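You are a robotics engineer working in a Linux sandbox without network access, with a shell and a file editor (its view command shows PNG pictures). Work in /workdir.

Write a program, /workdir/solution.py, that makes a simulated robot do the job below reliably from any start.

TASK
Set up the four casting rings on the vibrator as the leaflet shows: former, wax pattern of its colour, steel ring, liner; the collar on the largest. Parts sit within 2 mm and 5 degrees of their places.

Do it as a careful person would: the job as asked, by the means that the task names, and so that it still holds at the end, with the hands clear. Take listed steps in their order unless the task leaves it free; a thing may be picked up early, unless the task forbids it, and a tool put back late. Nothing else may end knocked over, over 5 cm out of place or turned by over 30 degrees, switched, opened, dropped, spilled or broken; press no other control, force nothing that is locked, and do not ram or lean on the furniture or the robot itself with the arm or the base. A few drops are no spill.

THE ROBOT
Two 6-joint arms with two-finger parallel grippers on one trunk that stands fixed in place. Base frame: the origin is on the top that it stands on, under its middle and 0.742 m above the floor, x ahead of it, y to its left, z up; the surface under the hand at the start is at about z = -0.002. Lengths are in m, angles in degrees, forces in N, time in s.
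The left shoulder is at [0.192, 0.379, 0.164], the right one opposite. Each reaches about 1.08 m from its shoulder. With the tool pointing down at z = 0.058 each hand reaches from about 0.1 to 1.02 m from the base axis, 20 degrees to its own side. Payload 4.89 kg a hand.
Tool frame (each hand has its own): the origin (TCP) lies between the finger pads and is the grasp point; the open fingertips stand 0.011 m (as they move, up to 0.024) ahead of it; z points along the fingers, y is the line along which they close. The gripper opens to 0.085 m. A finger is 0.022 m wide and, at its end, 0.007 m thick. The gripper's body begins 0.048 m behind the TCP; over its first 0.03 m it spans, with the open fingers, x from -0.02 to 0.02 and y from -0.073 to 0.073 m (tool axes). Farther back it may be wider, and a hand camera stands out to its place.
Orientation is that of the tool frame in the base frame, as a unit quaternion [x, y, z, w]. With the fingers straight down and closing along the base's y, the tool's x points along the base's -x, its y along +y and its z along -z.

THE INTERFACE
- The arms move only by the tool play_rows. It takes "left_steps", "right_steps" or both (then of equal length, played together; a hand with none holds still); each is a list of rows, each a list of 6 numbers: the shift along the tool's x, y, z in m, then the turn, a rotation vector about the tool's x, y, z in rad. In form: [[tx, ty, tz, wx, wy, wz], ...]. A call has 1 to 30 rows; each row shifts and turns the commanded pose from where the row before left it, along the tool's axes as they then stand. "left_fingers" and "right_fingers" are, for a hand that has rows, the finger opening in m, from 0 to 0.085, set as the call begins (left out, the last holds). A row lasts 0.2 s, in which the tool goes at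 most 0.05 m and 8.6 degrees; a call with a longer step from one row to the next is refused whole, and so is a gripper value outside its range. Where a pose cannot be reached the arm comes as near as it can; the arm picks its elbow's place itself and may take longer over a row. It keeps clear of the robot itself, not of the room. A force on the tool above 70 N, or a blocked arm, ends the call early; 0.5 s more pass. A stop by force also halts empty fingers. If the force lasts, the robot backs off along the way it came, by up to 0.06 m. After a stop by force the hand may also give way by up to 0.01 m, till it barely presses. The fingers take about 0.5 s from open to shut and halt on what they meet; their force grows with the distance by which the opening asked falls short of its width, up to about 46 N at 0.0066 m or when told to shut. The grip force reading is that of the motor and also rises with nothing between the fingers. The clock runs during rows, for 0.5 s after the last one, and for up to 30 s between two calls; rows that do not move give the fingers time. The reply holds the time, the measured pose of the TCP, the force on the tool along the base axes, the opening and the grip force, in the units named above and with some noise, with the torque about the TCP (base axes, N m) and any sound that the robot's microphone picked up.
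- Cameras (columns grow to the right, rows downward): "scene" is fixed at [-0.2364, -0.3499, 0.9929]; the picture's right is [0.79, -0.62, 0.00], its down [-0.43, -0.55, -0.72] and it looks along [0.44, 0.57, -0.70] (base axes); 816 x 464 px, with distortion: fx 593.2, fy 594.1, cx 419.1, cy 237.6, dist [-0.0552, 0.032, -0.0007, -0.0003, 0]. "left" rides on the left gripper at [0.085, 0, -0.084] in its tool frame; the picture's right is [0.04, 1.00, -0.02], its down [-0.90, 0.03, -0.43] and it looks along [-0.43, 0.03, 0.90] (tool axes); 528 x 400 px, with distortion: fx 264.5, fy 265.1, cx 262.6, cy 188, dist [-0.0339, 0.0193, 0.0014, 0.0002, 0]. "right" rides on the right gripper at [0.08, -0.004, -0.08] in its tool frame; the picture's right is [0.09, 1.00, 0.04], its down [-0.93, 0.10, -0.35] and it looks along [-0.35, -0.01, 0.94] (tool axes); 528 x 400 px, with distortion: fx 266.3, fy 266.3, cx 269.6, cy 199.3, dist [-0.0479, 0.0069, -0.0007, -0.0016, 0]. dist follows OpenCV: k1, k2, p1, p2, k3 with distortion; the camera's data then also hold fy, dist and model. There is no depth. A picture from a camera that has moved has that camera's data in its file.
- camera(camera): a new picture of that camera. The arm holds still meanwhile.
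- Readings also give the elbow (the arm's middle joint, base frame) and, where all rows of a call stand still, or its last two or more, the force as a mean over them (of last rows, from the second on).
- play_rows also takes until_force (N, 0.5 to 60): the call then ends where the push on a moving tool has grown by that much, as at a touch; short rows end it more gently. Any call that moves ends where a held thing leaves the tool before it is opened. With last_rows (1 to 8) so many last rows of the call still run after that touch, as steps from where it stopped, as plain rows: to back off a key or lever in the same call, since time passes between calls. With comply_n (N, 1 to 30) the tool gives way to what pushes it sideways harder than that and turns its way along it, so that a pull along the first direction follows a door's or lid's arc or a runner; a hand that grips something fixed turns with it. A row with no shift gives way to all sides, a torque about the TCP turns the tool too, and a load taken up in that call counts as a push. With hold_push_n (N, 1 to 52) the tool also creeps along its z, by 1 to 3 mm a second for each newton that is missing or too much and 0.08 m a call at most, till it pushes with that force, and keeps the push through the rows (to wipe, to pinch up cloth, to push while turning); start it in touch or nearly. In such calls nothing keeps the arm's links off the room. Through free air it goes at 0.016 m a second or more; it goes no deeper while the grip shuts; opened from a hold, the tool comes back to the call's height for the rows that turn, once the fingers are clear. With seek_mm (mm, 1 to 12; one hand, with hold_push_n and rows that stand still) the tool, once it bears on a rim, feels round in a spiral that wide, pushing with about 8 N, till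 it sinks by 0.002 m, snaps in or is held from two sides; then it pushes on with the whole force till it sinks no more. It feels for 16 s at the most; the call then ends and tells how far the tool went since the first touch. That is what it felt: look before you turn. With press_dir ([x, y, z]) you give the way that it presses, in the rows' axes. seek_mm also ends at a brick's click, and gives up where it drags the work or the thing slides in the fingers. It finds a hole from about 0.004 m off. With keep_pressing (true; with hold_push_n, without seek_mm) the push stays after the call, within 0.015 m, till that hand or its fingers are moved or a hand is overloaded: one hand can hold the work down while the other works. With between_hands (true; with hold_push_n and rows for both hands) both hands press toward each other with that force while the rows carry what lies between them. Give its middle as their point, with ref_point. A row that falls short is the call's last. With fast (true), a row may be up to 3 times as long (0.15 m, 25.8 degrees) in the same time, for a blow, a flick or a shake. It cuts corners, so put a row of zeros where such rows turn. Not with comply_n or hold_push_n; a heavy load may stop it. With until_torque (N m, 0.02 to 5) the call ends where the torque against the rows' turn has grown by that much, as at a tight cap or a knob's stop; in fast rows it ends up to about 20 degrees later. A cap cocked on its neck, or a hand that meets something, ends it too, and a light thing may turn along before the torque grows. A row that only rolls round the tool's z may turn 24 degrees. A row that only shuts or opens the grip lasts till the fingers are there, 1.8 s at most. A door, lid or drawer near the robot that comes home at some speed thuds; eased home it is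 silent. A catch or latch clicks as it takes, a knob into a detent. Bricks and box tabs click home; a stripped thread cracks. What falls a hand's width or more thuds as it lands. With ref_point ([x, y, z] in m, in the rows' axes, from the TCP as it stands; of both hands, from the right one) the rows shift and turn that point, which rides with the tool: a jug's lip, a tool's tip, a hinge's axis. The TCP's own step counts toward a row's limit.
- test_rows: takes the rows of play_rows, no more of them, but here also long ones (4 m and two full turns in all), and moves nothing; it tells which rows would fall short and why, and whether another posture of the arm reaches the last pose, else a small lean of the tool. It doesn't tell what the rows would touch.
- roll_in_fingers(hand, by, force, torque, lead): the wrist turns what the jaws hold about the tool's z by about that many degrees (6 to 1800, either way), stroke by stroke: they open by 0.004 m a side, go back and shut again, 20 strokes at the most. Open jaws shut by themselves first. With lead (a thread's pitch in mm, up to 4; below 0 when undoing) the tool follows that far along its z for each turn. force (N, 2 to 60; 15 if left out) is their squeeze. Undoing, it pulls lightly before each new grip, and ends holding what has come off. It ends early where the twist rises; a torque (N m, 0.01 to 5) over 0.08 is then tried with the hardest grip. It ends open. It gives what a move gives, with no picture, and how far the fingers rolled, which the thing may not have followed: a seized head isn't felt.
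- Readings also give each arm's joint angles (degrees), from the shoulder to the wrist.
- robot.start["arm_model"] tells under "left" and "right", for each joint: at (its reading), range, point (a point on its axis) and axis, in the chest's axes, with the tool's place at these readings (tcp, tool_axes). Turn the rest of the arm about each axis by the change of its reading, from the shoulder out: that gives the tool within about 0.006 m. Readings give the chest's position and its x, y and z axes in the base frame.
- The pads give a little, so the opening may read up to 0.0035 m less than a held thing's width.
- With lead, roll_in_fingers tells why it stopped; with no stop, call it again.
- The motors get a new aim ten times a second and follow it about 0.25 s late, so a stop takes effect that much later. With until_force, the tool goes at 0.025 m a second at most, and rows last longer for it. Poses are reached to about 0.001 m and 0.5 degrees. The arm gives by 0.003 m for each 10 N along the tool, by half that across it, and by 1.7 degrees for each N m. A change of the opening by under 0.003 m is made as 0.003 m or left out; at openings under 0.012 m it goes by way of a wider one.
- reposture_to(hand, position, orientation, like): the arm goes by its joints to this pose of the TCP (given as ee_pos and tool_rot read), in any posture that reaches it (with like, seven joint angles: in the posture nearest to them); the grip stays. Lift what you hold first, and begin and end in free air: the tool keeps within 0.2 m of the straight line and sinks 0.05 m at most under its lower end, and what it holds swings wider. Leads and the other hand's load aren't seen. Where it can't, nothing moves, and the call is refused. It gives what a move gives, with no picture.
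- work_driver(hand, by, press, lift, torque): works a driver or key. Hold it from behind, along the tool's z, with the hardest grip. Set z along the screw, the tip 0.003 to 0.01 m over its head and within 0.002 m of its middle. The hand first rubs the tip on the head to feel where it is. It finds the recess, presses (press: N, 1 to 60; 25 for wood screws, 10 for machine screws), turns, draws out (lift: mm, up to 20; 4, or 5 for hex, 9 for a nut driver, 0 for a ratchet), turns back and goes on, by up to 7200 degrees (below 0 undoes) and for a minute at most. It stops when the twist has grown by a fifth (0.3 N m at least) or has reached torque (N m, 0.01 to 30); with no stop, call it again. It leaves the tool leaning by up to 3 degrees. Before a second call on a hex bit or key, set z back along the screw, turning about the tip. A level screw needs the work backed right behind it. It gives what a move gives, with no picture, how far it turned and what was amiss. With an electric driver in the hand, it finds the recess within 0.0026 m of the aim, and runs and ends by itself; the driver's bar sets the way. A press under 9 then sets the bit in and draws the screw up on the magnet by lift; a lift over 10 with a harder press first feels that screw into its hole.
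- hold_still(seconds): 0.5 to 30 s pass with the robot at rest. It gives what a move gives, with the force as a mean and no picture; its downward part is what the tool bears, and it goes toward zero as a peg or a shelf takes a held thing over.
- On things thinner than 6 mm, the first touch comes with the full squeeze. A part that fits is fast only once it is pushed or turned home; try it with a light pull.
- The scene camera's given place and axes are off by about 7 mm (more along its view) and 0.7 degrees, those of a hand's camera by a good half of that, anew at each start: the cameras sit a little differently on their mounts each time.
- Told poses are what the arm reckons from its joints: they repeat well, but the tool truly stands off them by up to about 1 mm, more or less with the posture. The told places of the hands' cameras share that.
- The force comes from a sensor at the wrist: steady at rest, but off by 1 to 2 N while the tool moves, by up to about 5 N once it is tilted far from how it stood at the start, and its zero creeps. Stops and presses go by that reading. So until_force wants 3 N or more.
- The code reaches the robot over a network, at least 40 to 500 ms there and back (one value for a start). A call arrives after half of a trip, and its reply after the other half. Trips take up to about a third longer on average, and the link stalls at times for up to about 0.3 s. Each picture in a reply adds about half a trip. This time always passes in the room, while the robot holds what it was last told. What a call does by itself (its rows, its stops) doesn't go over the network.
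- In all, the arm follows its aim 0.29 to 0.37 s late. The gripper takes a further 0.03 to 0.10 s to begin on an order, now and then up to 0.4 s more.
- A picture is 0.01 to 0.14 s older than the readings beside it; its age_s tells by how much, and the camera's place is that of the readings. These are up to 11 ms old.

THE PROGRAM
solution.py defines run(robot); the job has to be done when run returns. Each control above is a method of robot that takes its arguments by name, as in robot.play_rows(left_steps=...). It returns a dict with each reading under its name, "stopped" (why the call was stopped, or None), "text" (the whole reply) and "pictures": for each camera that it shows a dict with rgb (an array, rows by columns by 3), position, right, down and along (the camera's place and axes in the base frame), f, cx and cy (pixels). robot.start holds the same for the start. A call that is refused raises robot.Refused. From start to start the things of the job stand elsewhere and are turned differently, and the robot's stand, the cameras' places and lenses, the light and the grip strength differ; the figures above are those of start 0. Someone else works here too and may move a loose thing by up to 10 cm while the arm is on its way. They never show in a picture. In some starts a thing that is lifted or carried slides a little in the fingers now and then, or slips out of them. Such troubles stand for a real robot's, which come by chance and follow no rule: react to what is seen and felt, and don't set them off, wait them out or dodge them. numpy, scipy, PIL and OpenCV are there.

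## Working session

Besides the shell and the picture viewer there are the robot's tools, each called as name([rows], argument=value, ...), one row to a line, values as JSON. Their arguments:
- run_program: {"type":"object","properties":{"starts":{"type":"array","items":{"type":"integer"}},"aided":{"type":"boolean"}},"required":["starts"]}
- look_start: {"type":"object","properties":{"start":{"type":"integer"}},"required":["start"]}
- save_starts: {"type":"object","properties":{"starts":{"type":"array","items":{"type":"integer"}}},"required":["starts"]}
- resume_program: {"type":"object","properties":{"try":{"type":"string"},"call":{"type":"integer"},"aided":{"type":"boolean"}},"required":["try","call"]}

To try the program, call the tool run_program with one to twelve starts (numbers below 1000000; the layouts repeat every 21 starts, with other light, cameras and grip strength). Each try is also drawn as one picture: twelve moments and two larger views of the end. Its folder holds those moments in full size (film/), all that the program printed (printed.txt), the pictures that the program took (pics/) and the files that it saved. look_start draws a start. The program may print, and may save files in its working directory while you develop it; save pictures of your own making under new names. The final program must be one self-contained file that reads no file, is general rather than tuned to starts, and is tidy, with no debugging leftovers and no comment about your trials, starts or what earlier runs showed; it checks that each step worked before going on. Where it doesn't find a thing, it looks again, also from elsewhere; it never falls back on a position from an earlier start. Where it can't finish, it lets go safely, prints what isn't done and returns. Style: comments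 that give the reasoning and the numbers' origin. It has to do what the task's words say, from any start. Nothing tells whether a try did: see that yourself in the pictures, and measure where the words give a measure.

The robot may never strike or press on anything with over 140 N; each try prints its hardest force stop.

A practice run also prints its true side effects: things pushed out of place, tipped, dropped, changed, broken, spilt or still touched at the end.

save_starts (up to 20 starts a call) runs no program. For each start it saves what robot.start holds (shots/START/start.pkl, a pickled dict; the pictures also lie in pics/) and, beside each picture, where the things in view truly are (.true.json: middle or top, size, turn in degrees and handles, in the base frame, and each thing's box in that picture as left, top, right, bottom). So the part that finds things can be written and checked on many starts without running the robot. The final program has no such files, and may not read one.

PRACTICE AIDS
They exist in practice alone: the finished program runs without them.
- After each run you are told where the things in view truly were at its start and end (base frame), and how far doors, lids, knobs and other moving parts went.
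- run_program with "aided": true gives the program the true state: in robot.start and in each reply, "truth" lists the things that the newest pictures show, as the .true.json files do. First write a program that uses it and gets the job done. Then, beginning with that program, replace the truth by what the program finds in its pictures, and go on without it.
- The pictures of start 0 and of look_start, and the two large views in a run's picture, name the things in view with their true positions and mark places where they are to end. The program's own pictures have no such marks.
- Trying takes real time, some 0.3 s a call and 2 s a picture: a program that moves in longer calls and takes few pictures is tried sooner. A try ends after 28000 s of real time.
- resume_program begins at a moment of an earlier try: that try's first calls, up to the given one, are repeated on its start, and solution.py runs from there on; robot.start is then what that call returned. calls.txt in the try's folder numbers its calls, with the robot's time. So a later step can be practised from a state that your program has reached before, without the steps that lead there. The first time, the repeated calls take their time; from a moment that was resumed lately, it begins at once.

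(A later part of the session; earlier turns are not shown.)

```bash
cd /workdir && ls && wc -l src/*
```

```text
__pycache__
base_dev.py
build.sh
devhooks.py
devwrap.py
ed.py
kin0.py
lib.py
meas1.py
meas2.py
mont.py
pics
prog.py
progdev.py
runs
shots
solution.py
src
start0
t1.py
t2.py
t3.py
t4.py
t5.py
t6.py
tmp
vis0.py
  111 src/a_base.py
  196 src/b_kit.py
  251 src/c_vision.py
  182 src/d_robot.py
  108 src/e_moves.py
  122 src/f_survey.py
   83 src/g_plan.py
  212 src/h_job.py
    3 src/z_run.py
 1268 total
```

```bash
cd /workdir && cat src/a_base.py src/b_kit.py
```

```text
"""Set up the four casting rings on the vibrator, as the leaflet shows.

The hand cameras are first calibrated on the vibrator's four coloured seats, which also gives
the height of the table and the size of the kit.  Every part is then found by fitting its known
outline to the pictures.  For each part the program chooses a hand and a grip that clear
everything around, looks again just before gripping, measures the part in the fingers and its
place on the vibrator, lowers it in under a force guard and looks at the result.

Poses are 4 x 4 matrices in the base frame; most functions also take stacks of them.  Lengths
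are in m and angles in rad; MM and DEG convert.
"""
import itertools
from collections import namedtuple

import cv2
import numpy as np
from scipy.optimize import least_squares
from scipy.spatial.transform import Rotation
from scipy.special import erf

MM, DEG = 1e-3, np.pi / 180
X, Y, Z = np.eye(3)


# ------------------------------------------------------------------------------------ geometry

def frame(origin=(0, 0, 0), turn=(0, 0, 0)):
    """The pose with this origin and rotation vector."""
    origin, turn = np.broadcast_arrays(np.asarray(origin, float), np.asarray(turn, float))
    pose = np.zeros(origin.shape[:-1] + (4, 4))
    matrices = Rotation.from_rotvec(turn.reshape(-1, 3).copy()).as_matrix()
    pose[..., :3, :3] = matrices.reshape(turn.shape + (3,))
    pose[..., :3, 3] = origin
    pose[..., 3, 3] = 1
    return pose


def along(axis, amounts):
    return np.multiply.outer(amounts, axis)


def turned(axis, angles):
    return frame(turn=along(axis, angles))


def raised(pose, heights):
    return frame(along(Z, heights)) @ pose


def nudged(pose, pivot, motions):
    """A pose after shifts and turns (six numbers each) in the axes of a pivot."""
    return pivot @ frame(motions[..., :3], motions[..., 3:]) @ np.linalg.inv(pivot) @ pose


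def place_of(pose):
    return pose[..., :3, 3]


def turn_of(pose):
    return Rotation.from_matrix(pose[..., :3, :3]).as_rotvec()


def yaw_of(pose):
    """The part of a pose's rotation that is about the vertical."""
    return np.arctan2(pose[..., 1, 0] - pose[..., 0, 1], pose[..., 0, 0] + pose[..., 1, 1])


def lean_of(pose):
    return np.arccos(np.clip(pose[..., 2, 2], -1, 1))


def carry_points(pose, points):
    return points @ np.swapaxes(pose[..., :3, :3], -1, -2) + pose[..., None, :3, 3]


def length(vectors):
    return np.sqrt((vectors * vectors).sum(-1))


def unit(vectors):
    return vectors / (length(vectors)[..., None] + 1e-12)


def radial(angles):
    return np.stack([np.cos(angles), np.sin(angles), np.zeros_like(angles)], -1)


def wrapped(angles):
    return (angles + np.pi) % (2 * np.pi) - np.pi


def grid(middle, reach, step):
    """The points of a level square grid that lie within reach of its middle."""
    ticks = np.arange(-int(reach / step), int(reach / step) + 1) * step
    offsets = np.stack(np.meshgrid(ticks, ticks, [0.0]), -1).reshape(-1, 3)
    return middle + offsets[length(offsets) <= reach]


def box_distance(excess):
    """Signed distance from a box, given how far a point lies beyond each pair of its faces."""
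    return length(np.maximum(excess, 0)) + np.minimum(excess.max(-1), 0)


def rod_distance(points, start, end):
    rod, offsets = (end - start)[..., None, :], points - start[..., None, :]
    share = np.clip((offsets * rod).sum(-1) / (rod * rod).sum(-1), 0, 1)
    return length(offsets - share[..., None] * rod)


inverse = np.linalg.inv


# ------------------------------------------------------------------------------------- the kit
# Sizes are those of a kit of scale 1, measured on the parts with a calibrated camera.  The whole
# kit is some percent larger or smaller; that one scale is found at each start.

COLOURS = ("red", "blue", "green", "yellow")            # the leaflet's code, largest set first
SIZES = ("large", "medium", "small", "mini")
SEAT_PLACES = np.array([[1, 1, 0], [1, -1, 0], [-1, 1, 0], [-1, -1, 0]]) * [40.17, 42.17, 0] * MM
VIBRATOR = np.array([160, 169, 58.5]) * MM              # up to the top of its plate
RACK_PIECE = np.array([44, 30, 20]) * MM                # the rack's share of one pattern
LEAFLET_HEIGHT, LEAFLET_LEAN = 0.29, 28 * DEG           # it stands behind the kit, leaning back
RACK_FOOT = 12 * MM                                     # a racked pattern's tip over the table

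# What each kind of part goes on, and the height of its foot over the foot of that.
Joint = namedtuple("Joint", "support height")
STACK = {"former": Joint("seat", 0.0), "pattern": Joint("former", 10.5 * MM),
         "ring": Joint("former", 5.6 * MM), "liner": Joint("ring", 0.0), "collar": Joint("ring", 46 * MM)}

SOCKET = np.array([5.3, 1.8, 19.0]) * MM                # top of a former's cone: radius, wall, height

# A pattern is a peg, a hub and 1 to 4 tooth-shaped heads, each given by (radius, height) along
# its side.  The heads stand evenly round the axis, the first toward the vibrator's -y, as in the
# leaflet's view from above.
PEG = np.array([[1.7, 0], [2.5, 3], [2.5, 8.5]]) * MM
HUB = np.array([[5.5, 8.5], [5.5, 16.5], [3, 19]]) * MM
HEAD = np.array([[2, 22.8], [3.5, 24.3], [4.4, 27], [4.5, 29], [4.1, 30.7], [3.2, 31.7]]) * MM
HEAD_SPREAD = np.array([8.5, 6.5, 4.9, 0]) * MM

# An outline is a list of short pieces of edge.  Each has a point on the edge (outer), one on the
# part's own side of it (inner) and the step to the next piece.  On a rim, inner is an edge too.
Outline = namedtuple("Outline", "outer inner step rim seen")


def joined(pieces):
    pieces = [(outer, inner, np.broadcast_to(step, outer.shape),
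               np.broadcast_to(rim, outer.shape[:2]), np.broadcast_to(seen, outer.shape[:2]))
              for outer, inner, step, rim, seen in pieces]
    return Outline(*(np.concatenate(field, 1) for field in zip(*pieces)))


class Part:
    """A part or seat.  Its pose has the origin at its foot and z along its axis."""

    def __init__(self, kind, size):
        self.kind, self.size = kind, size
        self.colour = {"ring": "steel", "liner": "white", "collar": "orange"}.get(kind, COLOURS[size])
        self.name = f"{SIZES[size]} {self.colour} {kind}"
        radius, height = 25 - 3.2 * size, 54 - 3 * size         # of the set's steel ring
        self.radius, self.wall, self.height = MM * np.array({
            "seat": (radius + 8.93, 3.15, 4.9),
            "former": (radius + 4.26, 2.8, 14.8),
            "pattern": (max(HEAD_SPREAD[size] / MM + 4.5, 5.5), 20, 32),
            "ring": (radius, 1.8, height),
            "liner": (radius - 2.1, 1.45, height - 3),
            "collar": (29.0, 3.1, 22)}[kind])
        self.chamfer = {"seat": 1.4, "former": 1.8}.get(kind, 0) * MM    # height of that at its foot
        self.pose = None                                        # None while it is not found
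        self.placed = False

    def heads(self):
        count = 4 - self.size
        return HEAD_SPREAD[self.size] * radial(np.arange(count) * 2 * np.pi / count - np.pi / 2)

    def outline(self, eyes, count):
        """The edges seen from each of the eyes (own axes), with count pieces to a full rim."""
        return (self._pattern_outline if self.kind == "pattern" else self._tube_outline)(eyes, count)

    def _tube_outline(self, eyes, count):
        bearing = np.arctan2(eyes[:, 1:2], eyes[:, :1])
        flank = np.arccos(np.minimum(self.radius / (length(eyes[:, None, :2]) + 1e-9), 1))

        def end(radius, wall, height, up, pieces, hollow):
            angles = (np.arange(pieces) + 0.5) * 2 * np.pi / pieces - np.pi
            out = radial(bearing + angles)
            facing = (eyes[:, 2:] - height) * up > 0.25 * length(eyes)[:, None]
            outer = radius * out + height * Z
            inner = outer - np.where(facing[..., None], wall * out, 3 * MM * up * Z)
            step = out[..., [1, 0, 2]] * ((Y - X) * 2 * np.pi * radius / pieces)
            return outer, inner, step, facing & hollow, facing | (np.abs(angles) < flank)

        pieces = [end(self.radius, self.wall, self.height, 1, count, True),
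                  end(self.radius, self.wall, self.chamfer, -1, count, self.kind != "former")]
        steps = int(count * self.height / (3 * np.pi * self.radius))
        for side in (-1, 1) if steps else ():
            levels = along(Z, (np.arange(steps) + 0.5) * self.height / steps)
            outer = self.radius * radial(bearing + side * flank) + levels
            inner = self.radius * radial(bearing + side * (flank - 0.6)) + levels
            pieces.append((outer, inner, Z * self.height / steps, False, flank > 0.6))
        if self.kind == "former":
            outer, inner, step, facing, _ = end(*SOCKET, 1, count // 4, True)
            pieces.append((outer, inner, step, facing, facing))
        return joined(pieces)

    def _pattern_outline(self, eyes, count):
        lumps = [(0 * Z, PEG), (0 * Z, HUB)] + [(foot, HEAD) for foot in self.heads()]
        middles = np.array([foot + side[:, 1].mean() * Z for foot, side in lumps])
        radii = np.array([side[:, 0].max() for _, side in lumps])
        angles = np.arange(count // 3) * 2 * np.pi / (count // 3)
        pieces = []
        for index, (foot, side) in enumerate(lumps):
            # A convex lump's outline is its farthest point in each direction across the sight.
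            sight = unit(middles[index] - eyes)[:, None]
            across = unit(np.cross(sight, Z + 1e-6 * X))
            out = np.cos(angles)[:, None] * across + np.sin(angles)[:, None] * np.cross(sight, across)
            level = out * (X + Y)
            corner = side[(np.stack([length(level), out[..., 2]], -1) @ side.T).argmax(-1)]
            outer = foot + corner[..., :1] * unit(level) + corner[..., 1:] * Z
            # Wax before wax shows hardly any edge, so only the rim of the whole figure counts.
            rays, others = unit(outer - eyes[:, None]), middles - eyes[:, None]
            misses = (others * others).sum(-1)[:, None] - (rays @ np.swapaxes(others, 1, 2)) ** 2
            free = np.delete(misses > (radii + 1.0 * MM) ** 2, index, -1).all(-1)
            step = np.cross(sight, out) * radii[index] * angles[1]
            pieces.append((outer, outer - 2.5 * MM * out, step, False, free))
        return joined(pieces)


class Bench:
    """What is known of the table and of all that stands on it."""

    def __init__(self):
        self.scale, self.table = 1.0, 0.0
        self.seats = [Part("seat", size) for size in range(4)]
        # The leaflet's steps in their order; within a step it goes from mini to large.
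        self.parts = [Part(kind, size) for kind in ("former", "pattern", "ring", "liner")
                      for size in (3, 2, 1, 0)] + [Part("collar", 0)]
        self.vibrator = None
        self.boxes = []                                         # (middle pose, half sizes)
        # Boxes to keep out of.  At first that is everything lower than a standing leaflet.
        self.zones = [(frame(), np.array([2, 2, LEAFLET_HEIGHT]))]

    def support(self, part):
        return next(other for other in self.seats + self.parts
                    if (other.kind, other.size) == (STACK[part.kind].support, part.size))

    def home(self, part):
        """A part's place: upright and central on its support, and turned as the vibrator is."""
        return frame(place_of(self.support(part).pose) + STACK[part.kind].height * self.scale * Z,
                     yaw_of(self.vibrator) * Z)

    def mouth(self, part):
        """How high over its place a part first meets its support."""
        top = SOCKET[2] if part.kind == "pattern" else self.support(part).height
        return (top - STACK[part.kind].height) * self.scale

    def overhead(self, part):
        """How high over its place it passes 15 mm clear; a ring also has the pattern to pass."""
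        pattern = (STACK["pattern"].height + HEAD[-1, 1] - STACK["ring"].height) * self.scale
        return (pattern if part.kind == "ring" else self.mouth(part)) + 15 * MM

    def sized(self, pose):
        """The map from a part's sizes at scale 1 to the base frame."""
        return pose * [self.scale, self.scale, self.scale, 1]

    def stand_box(self, pose, size):
        self.boxes.append((raised(pose, size[2] * self.scale / 2), size * self.scale / 2))

    def fence_off_leaflet(self, behind):
        """Keep out of a slab that leans back from so far behind the vibrator's middle."""
        half = np.array([0.15, 1.0, LEAFLET_HEIGHT / 2 / np.cos(LEAFLET_LEAN)])
        self.zones = [(self.vibrator @ frame(behind * X, LEAFLET_LEAN * Y) @ frame(half * (X + Z)), half)]

    def distance(self, points, without=(), as_seen=False):
        """Signed distance of each point from the nearest thing.  For a hand, tubes are solid and
        the zones count; as seen, neither holds."""
        shape, points = points.shape[:-1], points.reshape(-1, 3)
        nearest = points[:, 2] - self.table
        for pose, half in self.boxes + ([] if as_seen else self.zones):
            local = carry_points(inverse(pose), points)
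            nearest = np.minimum(nearest, box_distance(np.abs(local) - half))
        for part in self.seats + self.parts:
            if part.pose is None or part in without:
                continue
            bound = np.hypot(part.radius, part.height) * self.scale
            near = np.flatnonzero(length(points - place_of(part.pose)) - bound < nearest)
            local = carry_points(inverse(self.sized(part.pose)), points[near])
            beyond = length(local[:, :2]) - part.radius
            if as_seen:
                beyond = np.maximum(beyond, -part.wall - beyond)
            excess = np.stack([beyond, np.abs(local[:, 2] - part.height / 2) - part.height / 2], -1)
            nearest[near] = np.minimum(nearest[near], box_distance(excess) * self.scale)
        return nearest.reshape(shape)

    def middle(self, part, pose):
        return place_of(pose) + pose[..., :3, 2] * part.height * self.scale / 2

    def has_room(self, part, pose):
        """Whether a part could be there without sharing the place of another loose one."""
        return all(length(self.middle(part, pose) - self.middle(other, other.pose))
                   > 0.8 * (part.radius + other.radius) * self.scale
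                   for other in self.parts if other is not part and other.pose is not None and not other.placed)

    def hides(self, eye, points, part):
        """Which points of a part lie behind something else.  Steps are finer than any wall."""
        rays = along(unit(eye - points), np.arange(2, 110, 1.3) * MM)
        return (self.distance(points + rays, [part], as_seen=True) < 0).any(0)
```

```bash
cd /workdir && cat src/c_vision.py src/d_robot.py
```

```text
# -------------------------------------------------------------------------------------- seeing

# Hue and half its range in degrees, and saturation, in a picture whose greys have been made grey.
# Orange and yellow are kept narrow, since the wooden rack lies between them.
HUES = {"red": (358, 16, 0.55), "orange": (22, 11, 0.58), "yellow": (47, 13, 0.6),
        "green": (138, 40, 0.36), "blue": (218, 25, 0.46)}

Sighting = namedtuple("Sighting", "pose match")         # match: the share of its outline that shows
Edges = namedtuple("Edges", "points pixels normals doubt share")


def ramp(values, low, high):
    return np.clip((values - low) / (high - low), 0, 1)


def sample(image, pixels, method=cv2.INTER_LINEAR):
    rows = pixels.reshape(len(pixels), -1, 2).astype(np.float32)
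    return cv2.remap(image, rows, None, method).reshape(pixels.shape[:-1] + image.shape[2:])


class View:
    """One picture of a hand camera, freed of lens distortion."""

    def __init__(self, picture, hand):
        self.hand = hand
        self.told = camera_pose(picture)
        self.focal = np.array([picture["f"], picture.get("fy", picture["f"])])
        self.centre = np.array([picture["cx"], picture["cy"]])
        self.size = np.array(picture["rgb"].shape[1::-1])
        lens = np.vstack([np.column_stack([np.diag(self.focal), self.centre]), Z])
        maps = cv2.initUndistortRectifyMap(lens, np.array(picture.get("dist", [0.0] * 5), float),
                                           None, lens, self.size.tolist(), cv2.CV_32FC1)
        self.rgb = cv2.remap(picture["rgb"].astype(np.float32), *maps, cv2.INTER_CUBIC,
                             borderMode=cv2.BORDER_REPLICATE).clip(0, 255)
        self.free = np.zeros(self.rgb.shape[:2], np.float32)
        self.free[4:-4, 4:-4] = 1
        for block in hand.blocks():
            if carry_points(inverse(self.pose), block)[:, 2].max() > 0.03:
                corners = self.project(np.eye(4), block).round().astype(np.int32)
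                cv2.fillConvexPoly(self.free, cv2.convexHull(corners), 0)
        self.free = cv2.erode(self.free, np.ones((7, 7)))
        self._find_grain()
        self._balance_colours()

    def _find_grain(self):
        """The edges' directions, at doubled angle and with a length of up to 1 however faint
        they are, since steel on a grey table shows little contrast: sharp, and spread out."""
        light = cv2.GaussianBlur(np.sqrt(self.rgb + 5), (0, 0), 0.7)
        right, down = cv2.Sobel(light, -1, 1, 0), cv2.Sobel(light, -1, 0, 1)
        energy = (right ** 2 + down ** 2).sum(2)
        strongest = cv2.dilate(energy, np.ones((3, 3))) + 8 * np.median(energy) + 0.05
        sharp = np.dstack([(down ** 2 - right ** 2).sum(2), -2 * (right * down).sum(2)])
        sharp /= strongest[..., None]
        self.grain = [np.dstack([field, self.free]).astype(np.float32)
                      for field in (sharp, cv2.GaussianBlur(sharp, (0, 0), 1.5))]

    def _balance_colours(self):
        """Table, plate and leaflet are near grey and fill most of a picture; use them as white."""
        pixels = self.rgb[::4, ::4].reshape(-1, 3) + 5
        cast = np.median(pixels / pixels.mean(1, keepdims=True), 0)
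        self.hsv = cv2.cvtColor(cv2.GaussianBlur((self.rgb + 5) / cast, (0, 0), 0.6), cv2.COLOR_RGB2HSV)
        self.tints = {}

    def tint(self, colour):
        """How well each pixel agrees with a colour, from 0 to 1."""
        if colour not in self.tints:
            hue, depth, value = np.moveaxis(self.hsv, -1, 0)
            if colour == "steel":               # it mirrors its surroundings, but only weakly
                tint = ramp(depth, 0.5, 0.25)
            elif colour == "white":
                tint = ramp(depth, 0.4, 0.2) * ramp(value / np.percentile(value, 99), 0.35, 0.65)
            else:
                middle, half, usual = HUES[colour]
                off = np.abs((hue - middle + 180) % 360 - 180)
                tint = ramp(off, half * 1.25, half * 0.75) * ramp(depth / usual, 0.4, 0.75)
            self.tints[colour] = tint.astype(np.float32)
        return self.tints[colour]

    @property
    def pose(self):
        return self.hand.offset @ self.told @ self.hand.mount

    def project(self, pose, points):
        seen = carry_points(inverse(self.pose) @ pose, points)
        return seen[..., :2] / np.maximum(seen[..., 2:], 0.01) * self.focal + self.centre

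    def shows(self, points, margin=0):
        pixels = self.project(np.eye(4), points)
        return ((pixels > margin) & (pixels < self.size - margin)).all(-1)


def camera_pose(picture):
    axes = np.column_stack([picture["right"], picture["down"], picture["along"]])
    return frame(picture["position"], turn_of(axes))


class Finder:
    """Finds one part in some views.

    A search may shift and turn the part in the axes of a pivot; play holds the standard
    deviations of these six motions.  Squash maps the part's own axes to its shape in a grip."""

    def __init__(self, bench, part, views, squash=np.eye(4)):
        self.bench, self.part, self.views = bench, part, views
        self.shape = bench.sized(squash)

    def _trace(self, view, poses, count):
        models = poses @ self.shape
        outline = self.part.outline(place_of(inverse(models) @ view.pose), count)
        outer = view.project(models, outline.outer)
        step = view.project(models, outline.outer + outline.step) - outer
        return outline, outer, view.project(models, outline.inner), step

    def score(self, poses, count, blurred):
        """A quick measure, for many poses at once, of edges and colour along the outline."""
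        sums = np.zeros((4, len(poses)))
        middles = carry_points(poses @ self.shape, self.part.height / 2 * Z[None])[:, 0]
        for view in self.views:
            shown = np.flatnonzero(view.shows(middles))
            for first in range(0, len(shown), 1000):
                some = shown[first:first + 1000]
                outline, outer, inner, step = self._trace(view, poses[some], count)
                span = length(step) + 1e-9
                right, down = step[..., 0] / span, step[..., 1] / span
                outside, inside = sample(view.grain[blurred], outer), sample(view.grain[blurred], inner)
                grain = np.where(outline.rim[..., None], (outside + inside) / 2, outside)
                edge = grain[..., 0] * (right ** 2 - down ** 2) + grain[..., 1] * 2 * right * down
                weight = span * outline.seen * (1 + outline.rim)
                weight *= outside[..., 2] / (weight.sum(1, keepdims=True) + 1e-9)
                tint = sample(view.tint(self.part.colour), (outer + inner) / 2)
                sums[:, some] += [(weight * value).sum(1) for value in (1, edge, tint, edge * tint)]
        edge, tint, both = sums[1:] / (np.maximum(sums[0], 0.6) + 0.1)
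        return 0.2 * tint + 0.5 * edge * tint + 0.5 * both

    def edges(self, view, pose, reach=1.5):
        """Where the picture has each piece of the outline, to a fraction of a pixel.

        Across a piece, the colours should be one blurred step, or two on a rim.  Their levels
        are left free; how well that fits, over shifts of up to reach pixels, gives the shift
        and its doubt."""
        outline, *traced = self._trace(view, pose[None], 48)
        points = np.where(outline.rim[0, :, None], (outline.outer + outline.inner)[0] / 2, outline.outer[0])
        outer, inner, step = (field[0] for field in traced)
        share = length(step) * outline.seen[0] * (1 + 2 * outline.rim[0])
        used = outline.seen[0] & (length(step) > 0.7) & (sample(view.free, outer) > 0.99)
        if view.hand.calibrated:
            places = carry_points(pose @ self.shape, points[used])
            used[used] = ~self.bench.hides(place_of(view.pose), places, self.part)
        if not used.any():
            return None
        outer, inner, step, rim = outer[used], inner[used], step[used], outline.rim[0, used]
        normals = unit(step[:, ::-1] * [1, -1])
        width = ((outer - inner) * normals).sum(1)
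        normals, width = normals * np.where(width < 0, -1, 1)[:, None], np.abs(width) * rim
        across = np.arange(4, -4.1 - min(width.max(), 12), -0.5)
        line = outer[:, None] + across[:, None] * normals[:, None]
        colours = np.mean([sample(view.rgb, line + k * step[:, None], cv2.INTER_CUBIC)
                           for k in (-0.3, 0, 0.3)], 0)
        window = np.clip(reach + 2 + width[:, None] / 2 - np.abs(across + width[:, None] / 2), 0, 1)
        shifts = np.linspace(-reach, reach, 15)
        past = np.broadcast_to(across - shifts[:, None], (len(outer), 15, len(across)))
        blur = 1.3                                      # sqrt(2) times the cameras' 0.9 px
        steps = np.stack([np.ones_like(past), erf(past / blur),
                          erf((past + width[:, None, None]) / blur)], -2) * window[:, None, None]
        colours = colours * window[..., None]
        sums = steps @ colours[:, None]
        levels = np.linalg.solve(steps @ np.swapaxes(steps, -1, -2) + 1e-4 * np.eye(3), sums)
        misfit = (colours ** 2).sum((1, 2))[:, None] - (levels * sums).sum((2, 3))
        least = misfit.min(1, keepdims=True)
        # Neighbouring samples and the three colours share their errors, about 6 of them each.
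        noise = 6 * (least / (3 * (window ** 2).sum(1, keepdims=True)) + 3)
        odds = np.exp((least - misfit) / (2 * noise))
        odds /= odds.sum(1, keepdims=True)
        shift = odds @ shifts
        doubt = np.sqrt(np.maximum(odds @ shifts ** 2 - shift ** 2, 0) + 0.2 ** 2)
        tint = sample(view.tint(self.part.colour), (outer + inner) / 2 + shift[:, None] * normals)
        doubt[(doubt > 0.55) | (odds[:, 0] + odds[:, -1] > 0.25) | (tint < 0.2)] = np.inf
        pixels = view.project(pose @ self.shape, points[used]) + shift[:, None] * normals
        return Edges(points[used], pixels, normals, doubt, share[used] / share.sum())

    def fit(self, pose, pivot, play, start=np.zeros(6)):
        """Robust least squares on the edges, held toward the given pose as firmly as play says.

        A seventh unknown lets the size give by 0.4 %, the doubt of the kit's figures, so that a
        single picture does not read too much distance out of a part's apparent size."""
        def moved(amounts):
            return nudged(pose, pivot, amounts[..., :6] * play)

        def misses(amounts):
            growth = 0.004 * amounts[:, 6, None, None]
            top = self.part.height * Z
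            return np.concatenate([
                ((view.project(moved(amounts) @ self.shape, e.points + growth * (e.points - top))
                  - e.pixels) * e.normals).sum(-1) for view, e in found], 1)

        amounts = np.append(start, 0.0)
        views = [view for view in self.views if view.shows(place_of(moved(amounts))[None], -40)[0]]
        for reach in (2.0, 1.5, 1.5):
            found = [(view, self.edges(view, moved(amounts), reach)) for view in views]
            found = [(view, e) for view, e in found if e]
            if not found:
                return Sighting(moved(amounts), 0.0)
            doubt = np.concatenate([e.doubt for _, e in found])
            for _ in range(5):
                miss = misses(amounts + np.vstack([np.zeros(7), 1e-3 * np.eye(7)])) / doubt
                slopes, trust = (miss[1:] - miss[0]) / 1e-3, 1 / (1 + (miss[0] / 1.5) ** 2)
                amounts -= np.linalg.solve((slopes * trust) @ slopes.T + 4 * np.eye(7),
                                           (slopes * trust) @ miss[0] + 4 * amounts)
        share = np.concatenate([e.share for _, e in found])
        # A tooth is not quite round: its outline strays from the model's by about 0.3 mm.
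        slack = 1.2 if self.part.kind == "pattern" else 0.7
        hits = np.isfinite(doubt) * np.exp(-(misses(amounts[None])[0] / slack) ** 4)
        return Sighting(moved(amounts), float(hits @ share / max(share.sum(), 0.4)))

    def near(self, pose, play, pivot=None, trials=600):
        """The best fit within about twice the play: a narrowing random search, then the fit."""
        if pivot is None:
            pivot = frame(carry_points(pose @ self.shape, self.part.height * 0.7 * Z[None])[0])
        chance, best = np.random.default_rng(0), np.zeros((1, 6))
        for stage, spread in enumerate((1.2, 0.5, 0.25, 0.12, 0.06)):
            count = trials if stage == 0 else trials // 2
            amounts = best[np.arange(count) % len(best)] + spread * chance.standard_normal((count, 6))
            amounts = np.vstack([best, amounts])
            poses = nudged(pose, pivot, amounts * play)
            scores = self.score(poses, 24, blurred=stage < 3) - 0.002 * (amounts ** 2).sum(1)
            best = amounts[np.argsort(-scores)[:10 - 2 * stage]]
        return self.fit(pose, pivot, play, best[0])

    def among(self, poses, play, wanted):
        """The best few sightings, well apart, that start from any of a great many poses."""
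        poses = poses[np.argsort(-self.score(poses, 12, blurred=True))]
        # Only the best of each small cell goes on, or one large patch of colour takes all places.
        cells = np.round(self.bench.middle(self.part, poses)[:, :2] / (6 * MM))
        poses = poses[np.sort(np.unique(cells, axis=0, return_index=True)[1])[:120]]
        pivots = frame(self.bench.middle(self.part, poses))[:, None]
        motions = np.random.default_rng(0).standard_normal((25, 6)) * play
        poses = nudged(poses[:, None], pivots, motions).reshape(-1, 4, 4)
        poses = poses[np.argsort(-self.score(poses, 24, blurred=True))]
        sightings = []
        while len(poses) and len(sightings) < wanted:
            sightings.append(self.near(poses[0], play, trials=150))
            middles = self.bench.middle(self.part, poses)
            poses = poses[length(middles - middles[0]) > 12 * MM]
        return sorted(sightings, key=lambda sighting: -sighting.match)


def play_of(level, height, lean=0.0, yaw=0.0):
    """Play in mm and degrees: in the two level directions, in height, in lean and in yaw."""
    return np.array([level * MM, level * MM, height * MM, lean * DEG, lean * DEG, yaw * DEG])


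# ----------------------------------------------------------------------------------- the robot
# Link lengths are those of robot.start["arm_model"]; thicknesses are read off the pictures.

UPPER_ARM, FOREARM, WRIST_LINK, TOOL_LENGTH = 0.425, 0.392, 0.1, 0.2421
SHOULDER_OFFSET, ELBOW_OFFSET, WRIST_OFFSET = 0.138, 0.007, 0.134       # out of the arm's plane
MAST = (np.array([0.0, 0, 0.05]), np.array([-0.2, 0, 0.8]), 0.04)
DOWN = turned(Y, np.pi)                                                 # the fingers point down
FULLY_OPEN = 0.085


class Setback(Exception):
    """A step did not work out; the hand has to let go safely and try again."""


def fingertip(opening):
    """How far the tips stand ahead of the TCP.  They swing on 57.5 mm links, which gives the
    stated 11 mm when open and 24 mm when shut."""
    return np.sqrt(0.0575 ** 2 - (opening / 2 - 0.0057) ** 2) - 0.033


def finger_blocks(opening):
    """The corners of convex blocks that cover each finger's pad and its links."""
    # Sections: distance behind the tip, half width, and inner and outer face from the pad, in mm.
    pad = ((0, 11, 0, 8), (7, 11, 0, 14), (38, 11, 0, 17))
    links = ((30, 12, 6, 16), (45, 20, 2, 33), (95, 20, -10, 40))
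    return [np.array([[x * half * MM, side * (opening / 2 + y * MM), fingertip(opening) - back * MM]
                      for back, half, *faces in sections for x in (-1, 1) for y in faces])
            for side in (-1, 1) for sections in (pad, links)]


def gripper_balls(opening):
    """Balls (x, y, z, radius in the tool's axes) that stand for fingers, body and camera."""
    finger = [(x, y, 0.5, 0.5) for x in (-10.5, 0, 10.5) for y in (0.5, 7.5)]
    finger += [(x, 7, back, 7) for x in (-5, 5) for back in (11, 22)]
    finger += [(x, y, back, y) for x in (-5, 5) for y, back in ((11, 34), (17, 48))]
    balls = [(x * MM, side * (opening / 2 + y * MM), fingertip(opening) - back * MM, radius * MM)
             for side in (-1, 1) for x, y, back, radius in finger]
    balls += [(0, y, -0.068, 0.025) for y in (-0.05, 0, 0.05)]
    balls += [(0, 0, -0.1, 0.045), (-0.04, 0, -0.11, 0.03), (0.045, 0, -0.11, 0.03)]
    return np.array(balls + [(0.085, 0, -0.09, 0.032)])


class Hand:
    """One arm with its gripper and camera."""

    def __init__(self, link, name):
        self.link, self.name = link, name
        self.side = 1 if name == "right" else -1
        start = link.robot.start
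        self.shoulder = np.add(start["chest position"], start["arm_model"][name]["point"][0])
        self.offset = np.eye(4)         # from where this arm reckons things to where the left does
        self.mount = np.eye(4)          # from the camera's told pose to its true one
        self.calibrated = False
        self.aim = self.pose            # the commanded pose, from which rows go on
        self.asked = FULLY_OPEN
        self.camera = inverse(self.pose) @ camera_pose(start["pictures"][name])
        self.held = self.grip = None    # the part in the fingers, and its pose in the tool's axes

    def reading(self, key):
        return self.link.readings[f"{self.name}_{key}"]

    @property
    def pose(self):
        turn = Rotation.from_quat(self.reading("tool_rot")).as_rotvec()
        return self.offset @ frame(self.reading("ee_pos"), turn)

    @property
    def opening(self):
        return self.reading("grip_width")

    def posture(self, poses):
        """Inverse kinematics with the elbow up: whether each pose is in reach, the angle of the
        last joint, and the links as rods (start, end, radius) from the foot to the wrist."""
        tool = poses[..., :3, 2]
        wrist = place_of(poses) - TOOL_LENGTH * tool
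        out = wrist - self.shoulder
        swing = np.arcsin(np.minimum(WRIST_OFFSET / length(out[..., :2]), 1))
        ahead = radial(np.arctan2(out[..., 1], out[..., 0]) - self.side * swing)
        inward = self.side * np.cross(Z, ahead)
        link = unit(self.side * np.cross(tool, inward))
        knee = wrist - WRIST_LINK * link
        far, high = ((knee - self.shoulder) * ahead).sum(-1), (knee - self.shoulder)[..., 2]
        cosine = (far ** 2 + high ** 2 - UPPER_ARM ** 2 - FOREARM ** 2) / (2 * UPPER_ARM * FOREARM)
        bend = np.arccos(np.clip(cosine, -1, 1))
        lift = np.arctan2(far, high) - np.arctan2(FOREARM * np.sin(bend), UPPER_ARM + FOREARM * cosine)
        upper = UPPER_ARM * (np.sin(lift)[..., None] * ahead + along(Z, np.cos(lift)))
        roll = np.arctan2((link * poses[..., :3, 1]).sum(-1), -(link * poses[..., :3, 0]).sum(-1))
        shoulder = self.shoulder + 0 * inward
        root, elbow = shoulder + SHOULDER_OFFSET * inward, shoulder + ELBOW_OFFSET * inward + upper
        cuff = knee - (WRIST_OFFSET - ELBOW_OFFSET) * inward
        rods = [(shoulder - 0.14 * Z, shoulder + 0.02 * Z, 0.065), (shoulder, root + 0.02 * inward, 0.06),
                (root, root + upper, 0.05), (root + upper, elbow, 0.06), (elbow, cuff, 0.04),
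                (cuff - 0.02 * inward, knee, 0.04), (knee - 0.02 * link, wrist, 0.04),
                (wrist - 0.02 * tool, wrist + 0.12 * tool, 0.04)]
        # The elbow's range is 2 to 164 degrees and the roll's 175 either way; keep off the ends,
        # most of all off the stretched arm, which follows badly.
        reached = (bend > 20 * DEG) & (bend < 161 * DEG) & (np.abs(roll) < 168 * DEG) & (swing < 1.1)
        return reached, roll, rods

    def blocks(self):
        """The corners of convex blocks round what the camera may see of its own arm."""
        blocks = [carry_points(self.pose, block) for block in finger_blocks(self.opening)]
        ball = unit(np.array(list(itertools.product((-1, 0, 1), repeat=3))))
        for start, end, radius in self.posture(self.pose)[2][1:3]:
            middles = np.linspace(start, end, 6)[:, None]
            blocks += [(middles[k:k + 2] + 1.1 * radius * ball).reshape(-1, 3) for k in range(5)]
        return blocks

    def play(self, poses, opening=None, **options):
        """Go through the poses, one row each.  Returns why that stopped early, or None."""
        rows = self._rows(poses)
        if opening is not None:
            options[f"{self.name}_fingers"] = self.asked = float(np.clip(opening, 0, FULLY_OPEN))
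        for first in range(0, len(rows), 30):
            options[f"{self.name}_steps"] = rows[first:first + 30].tolist()
            self.link.readings = self.link.robot.play_rows(**options)
            self.aim, stopped = poses[:first + 30][-1], self.link.readings["stopped"]
            miss = inverse(self.aim) @ self.pose
            # Poses are reached to 1 mm and 0.5 degrees; four times that means it fell short.
            if stopped or length(place_of(miss)) > 4 * MM or length(turn_of(miss)) > 2 * DEG:
                self.aim = self.pose
                return stopped or "the arm fell short"
        if length(rows[:, :3]).sum() > 0.01:
            # Half of a miss is taken for an error of the aim; the rest is the joints sticking.
            self.aim = self.aim @ frame(place_of(miss) / 2, turn_of(miss) / 2)
        return None

    def _rows(self, poses):
        steps = inverse(np.concatenate([self.aim[None], poses[:-1]])) @ poses
        return np.hstack([place_of(steps), turn_of(steps)])

    def allows(self, poses):
        """Whether the robot's own check passes a way, thinned to the 30 rows that it takes."""
        rows = self._rows(poses[np.unique(np.linspace(0, len(poses) - 1, 30).round().astype(int))])
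        reply = self.link.robot.test_rows(**{f"{self.name}_steps": rows.tolist()})
        return "fall short" not in reply["text"]

    def slide(self, goal, step, **options):
        """Go straight to a pose nearby, so far in a row."""
        return self.play(straight(self.aim, goal, step), **options)

    def fingers(self, opening):
        self.play(np.array([self.aim] * 3), opening)

    def look(self):
        """A picture is up to 0.14 s older than its pose, so rest for a row first."""
        self.play(self.aim[None])
        if self.held:
            self.held.pose = self.pose @ self.grip
        return View(self.link.robot.camera(camera=self.name)["pictures"][self.name], self)


class Link:
    """The robot and its latest readings, which both hands share."""

    def __init__(self, robot):
        self.robot, self.readings = robot, robot.start


def straight(start, goal, step):
    shift, turn = place_of(goal) - place_of(start), turn_of(inverse(start) @ goal)
    rows = int(max(length(shift) / step, length(turn) / (6 * DEG))) + 1
    shares = np.arange(1, rows + 1) / rows
    return frame(along(shift, shares)) @ start @ turned(turn, shares)


def swing(hand, start, goal, laps, step):
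    """The way from start to goal round the arm's own foot, with so many extra turns of yaw.
    Yaw and lean change separately, so that a part that is upright at both ends stays upright."""
    ends = np.array([place_of(start), place_of(goal)]) - hand.shoulder
    bearings, radii = np.arctan2(ends[:, 1], ends[:, 0]), length(ends[:, :2])
    first, last = frame(turn=turn_of(start)), frame(turn=turn_of(goal))
    yaw = yaw_of(last @ first.T) + 2 * np.pi * laps
    lean = turn_of(first.T @ turned(Z, -yaw) @ last)
    way = length(np.array([np.ptp(bearings) * radii.max(), np.ptp(radii), np.ptp(ends[:, 2])]))
    rows = int(max(way / step, (abs(yaw) + length(lean)) / (8 * DEG))) + 1
    shares = np.arange(1, rows + 1) / rows
    bearing, radius, height = (np.interp(shares, [0, 1], ends) for ends in (bearings, radii, ends[:, 2]))
    places = hand.shoulder + radius[:, None] * radial(bearing) + along(Z, height)
    return frame(places, along(Z, yaw * shares)) @ first @ turned(lean, shares)
```

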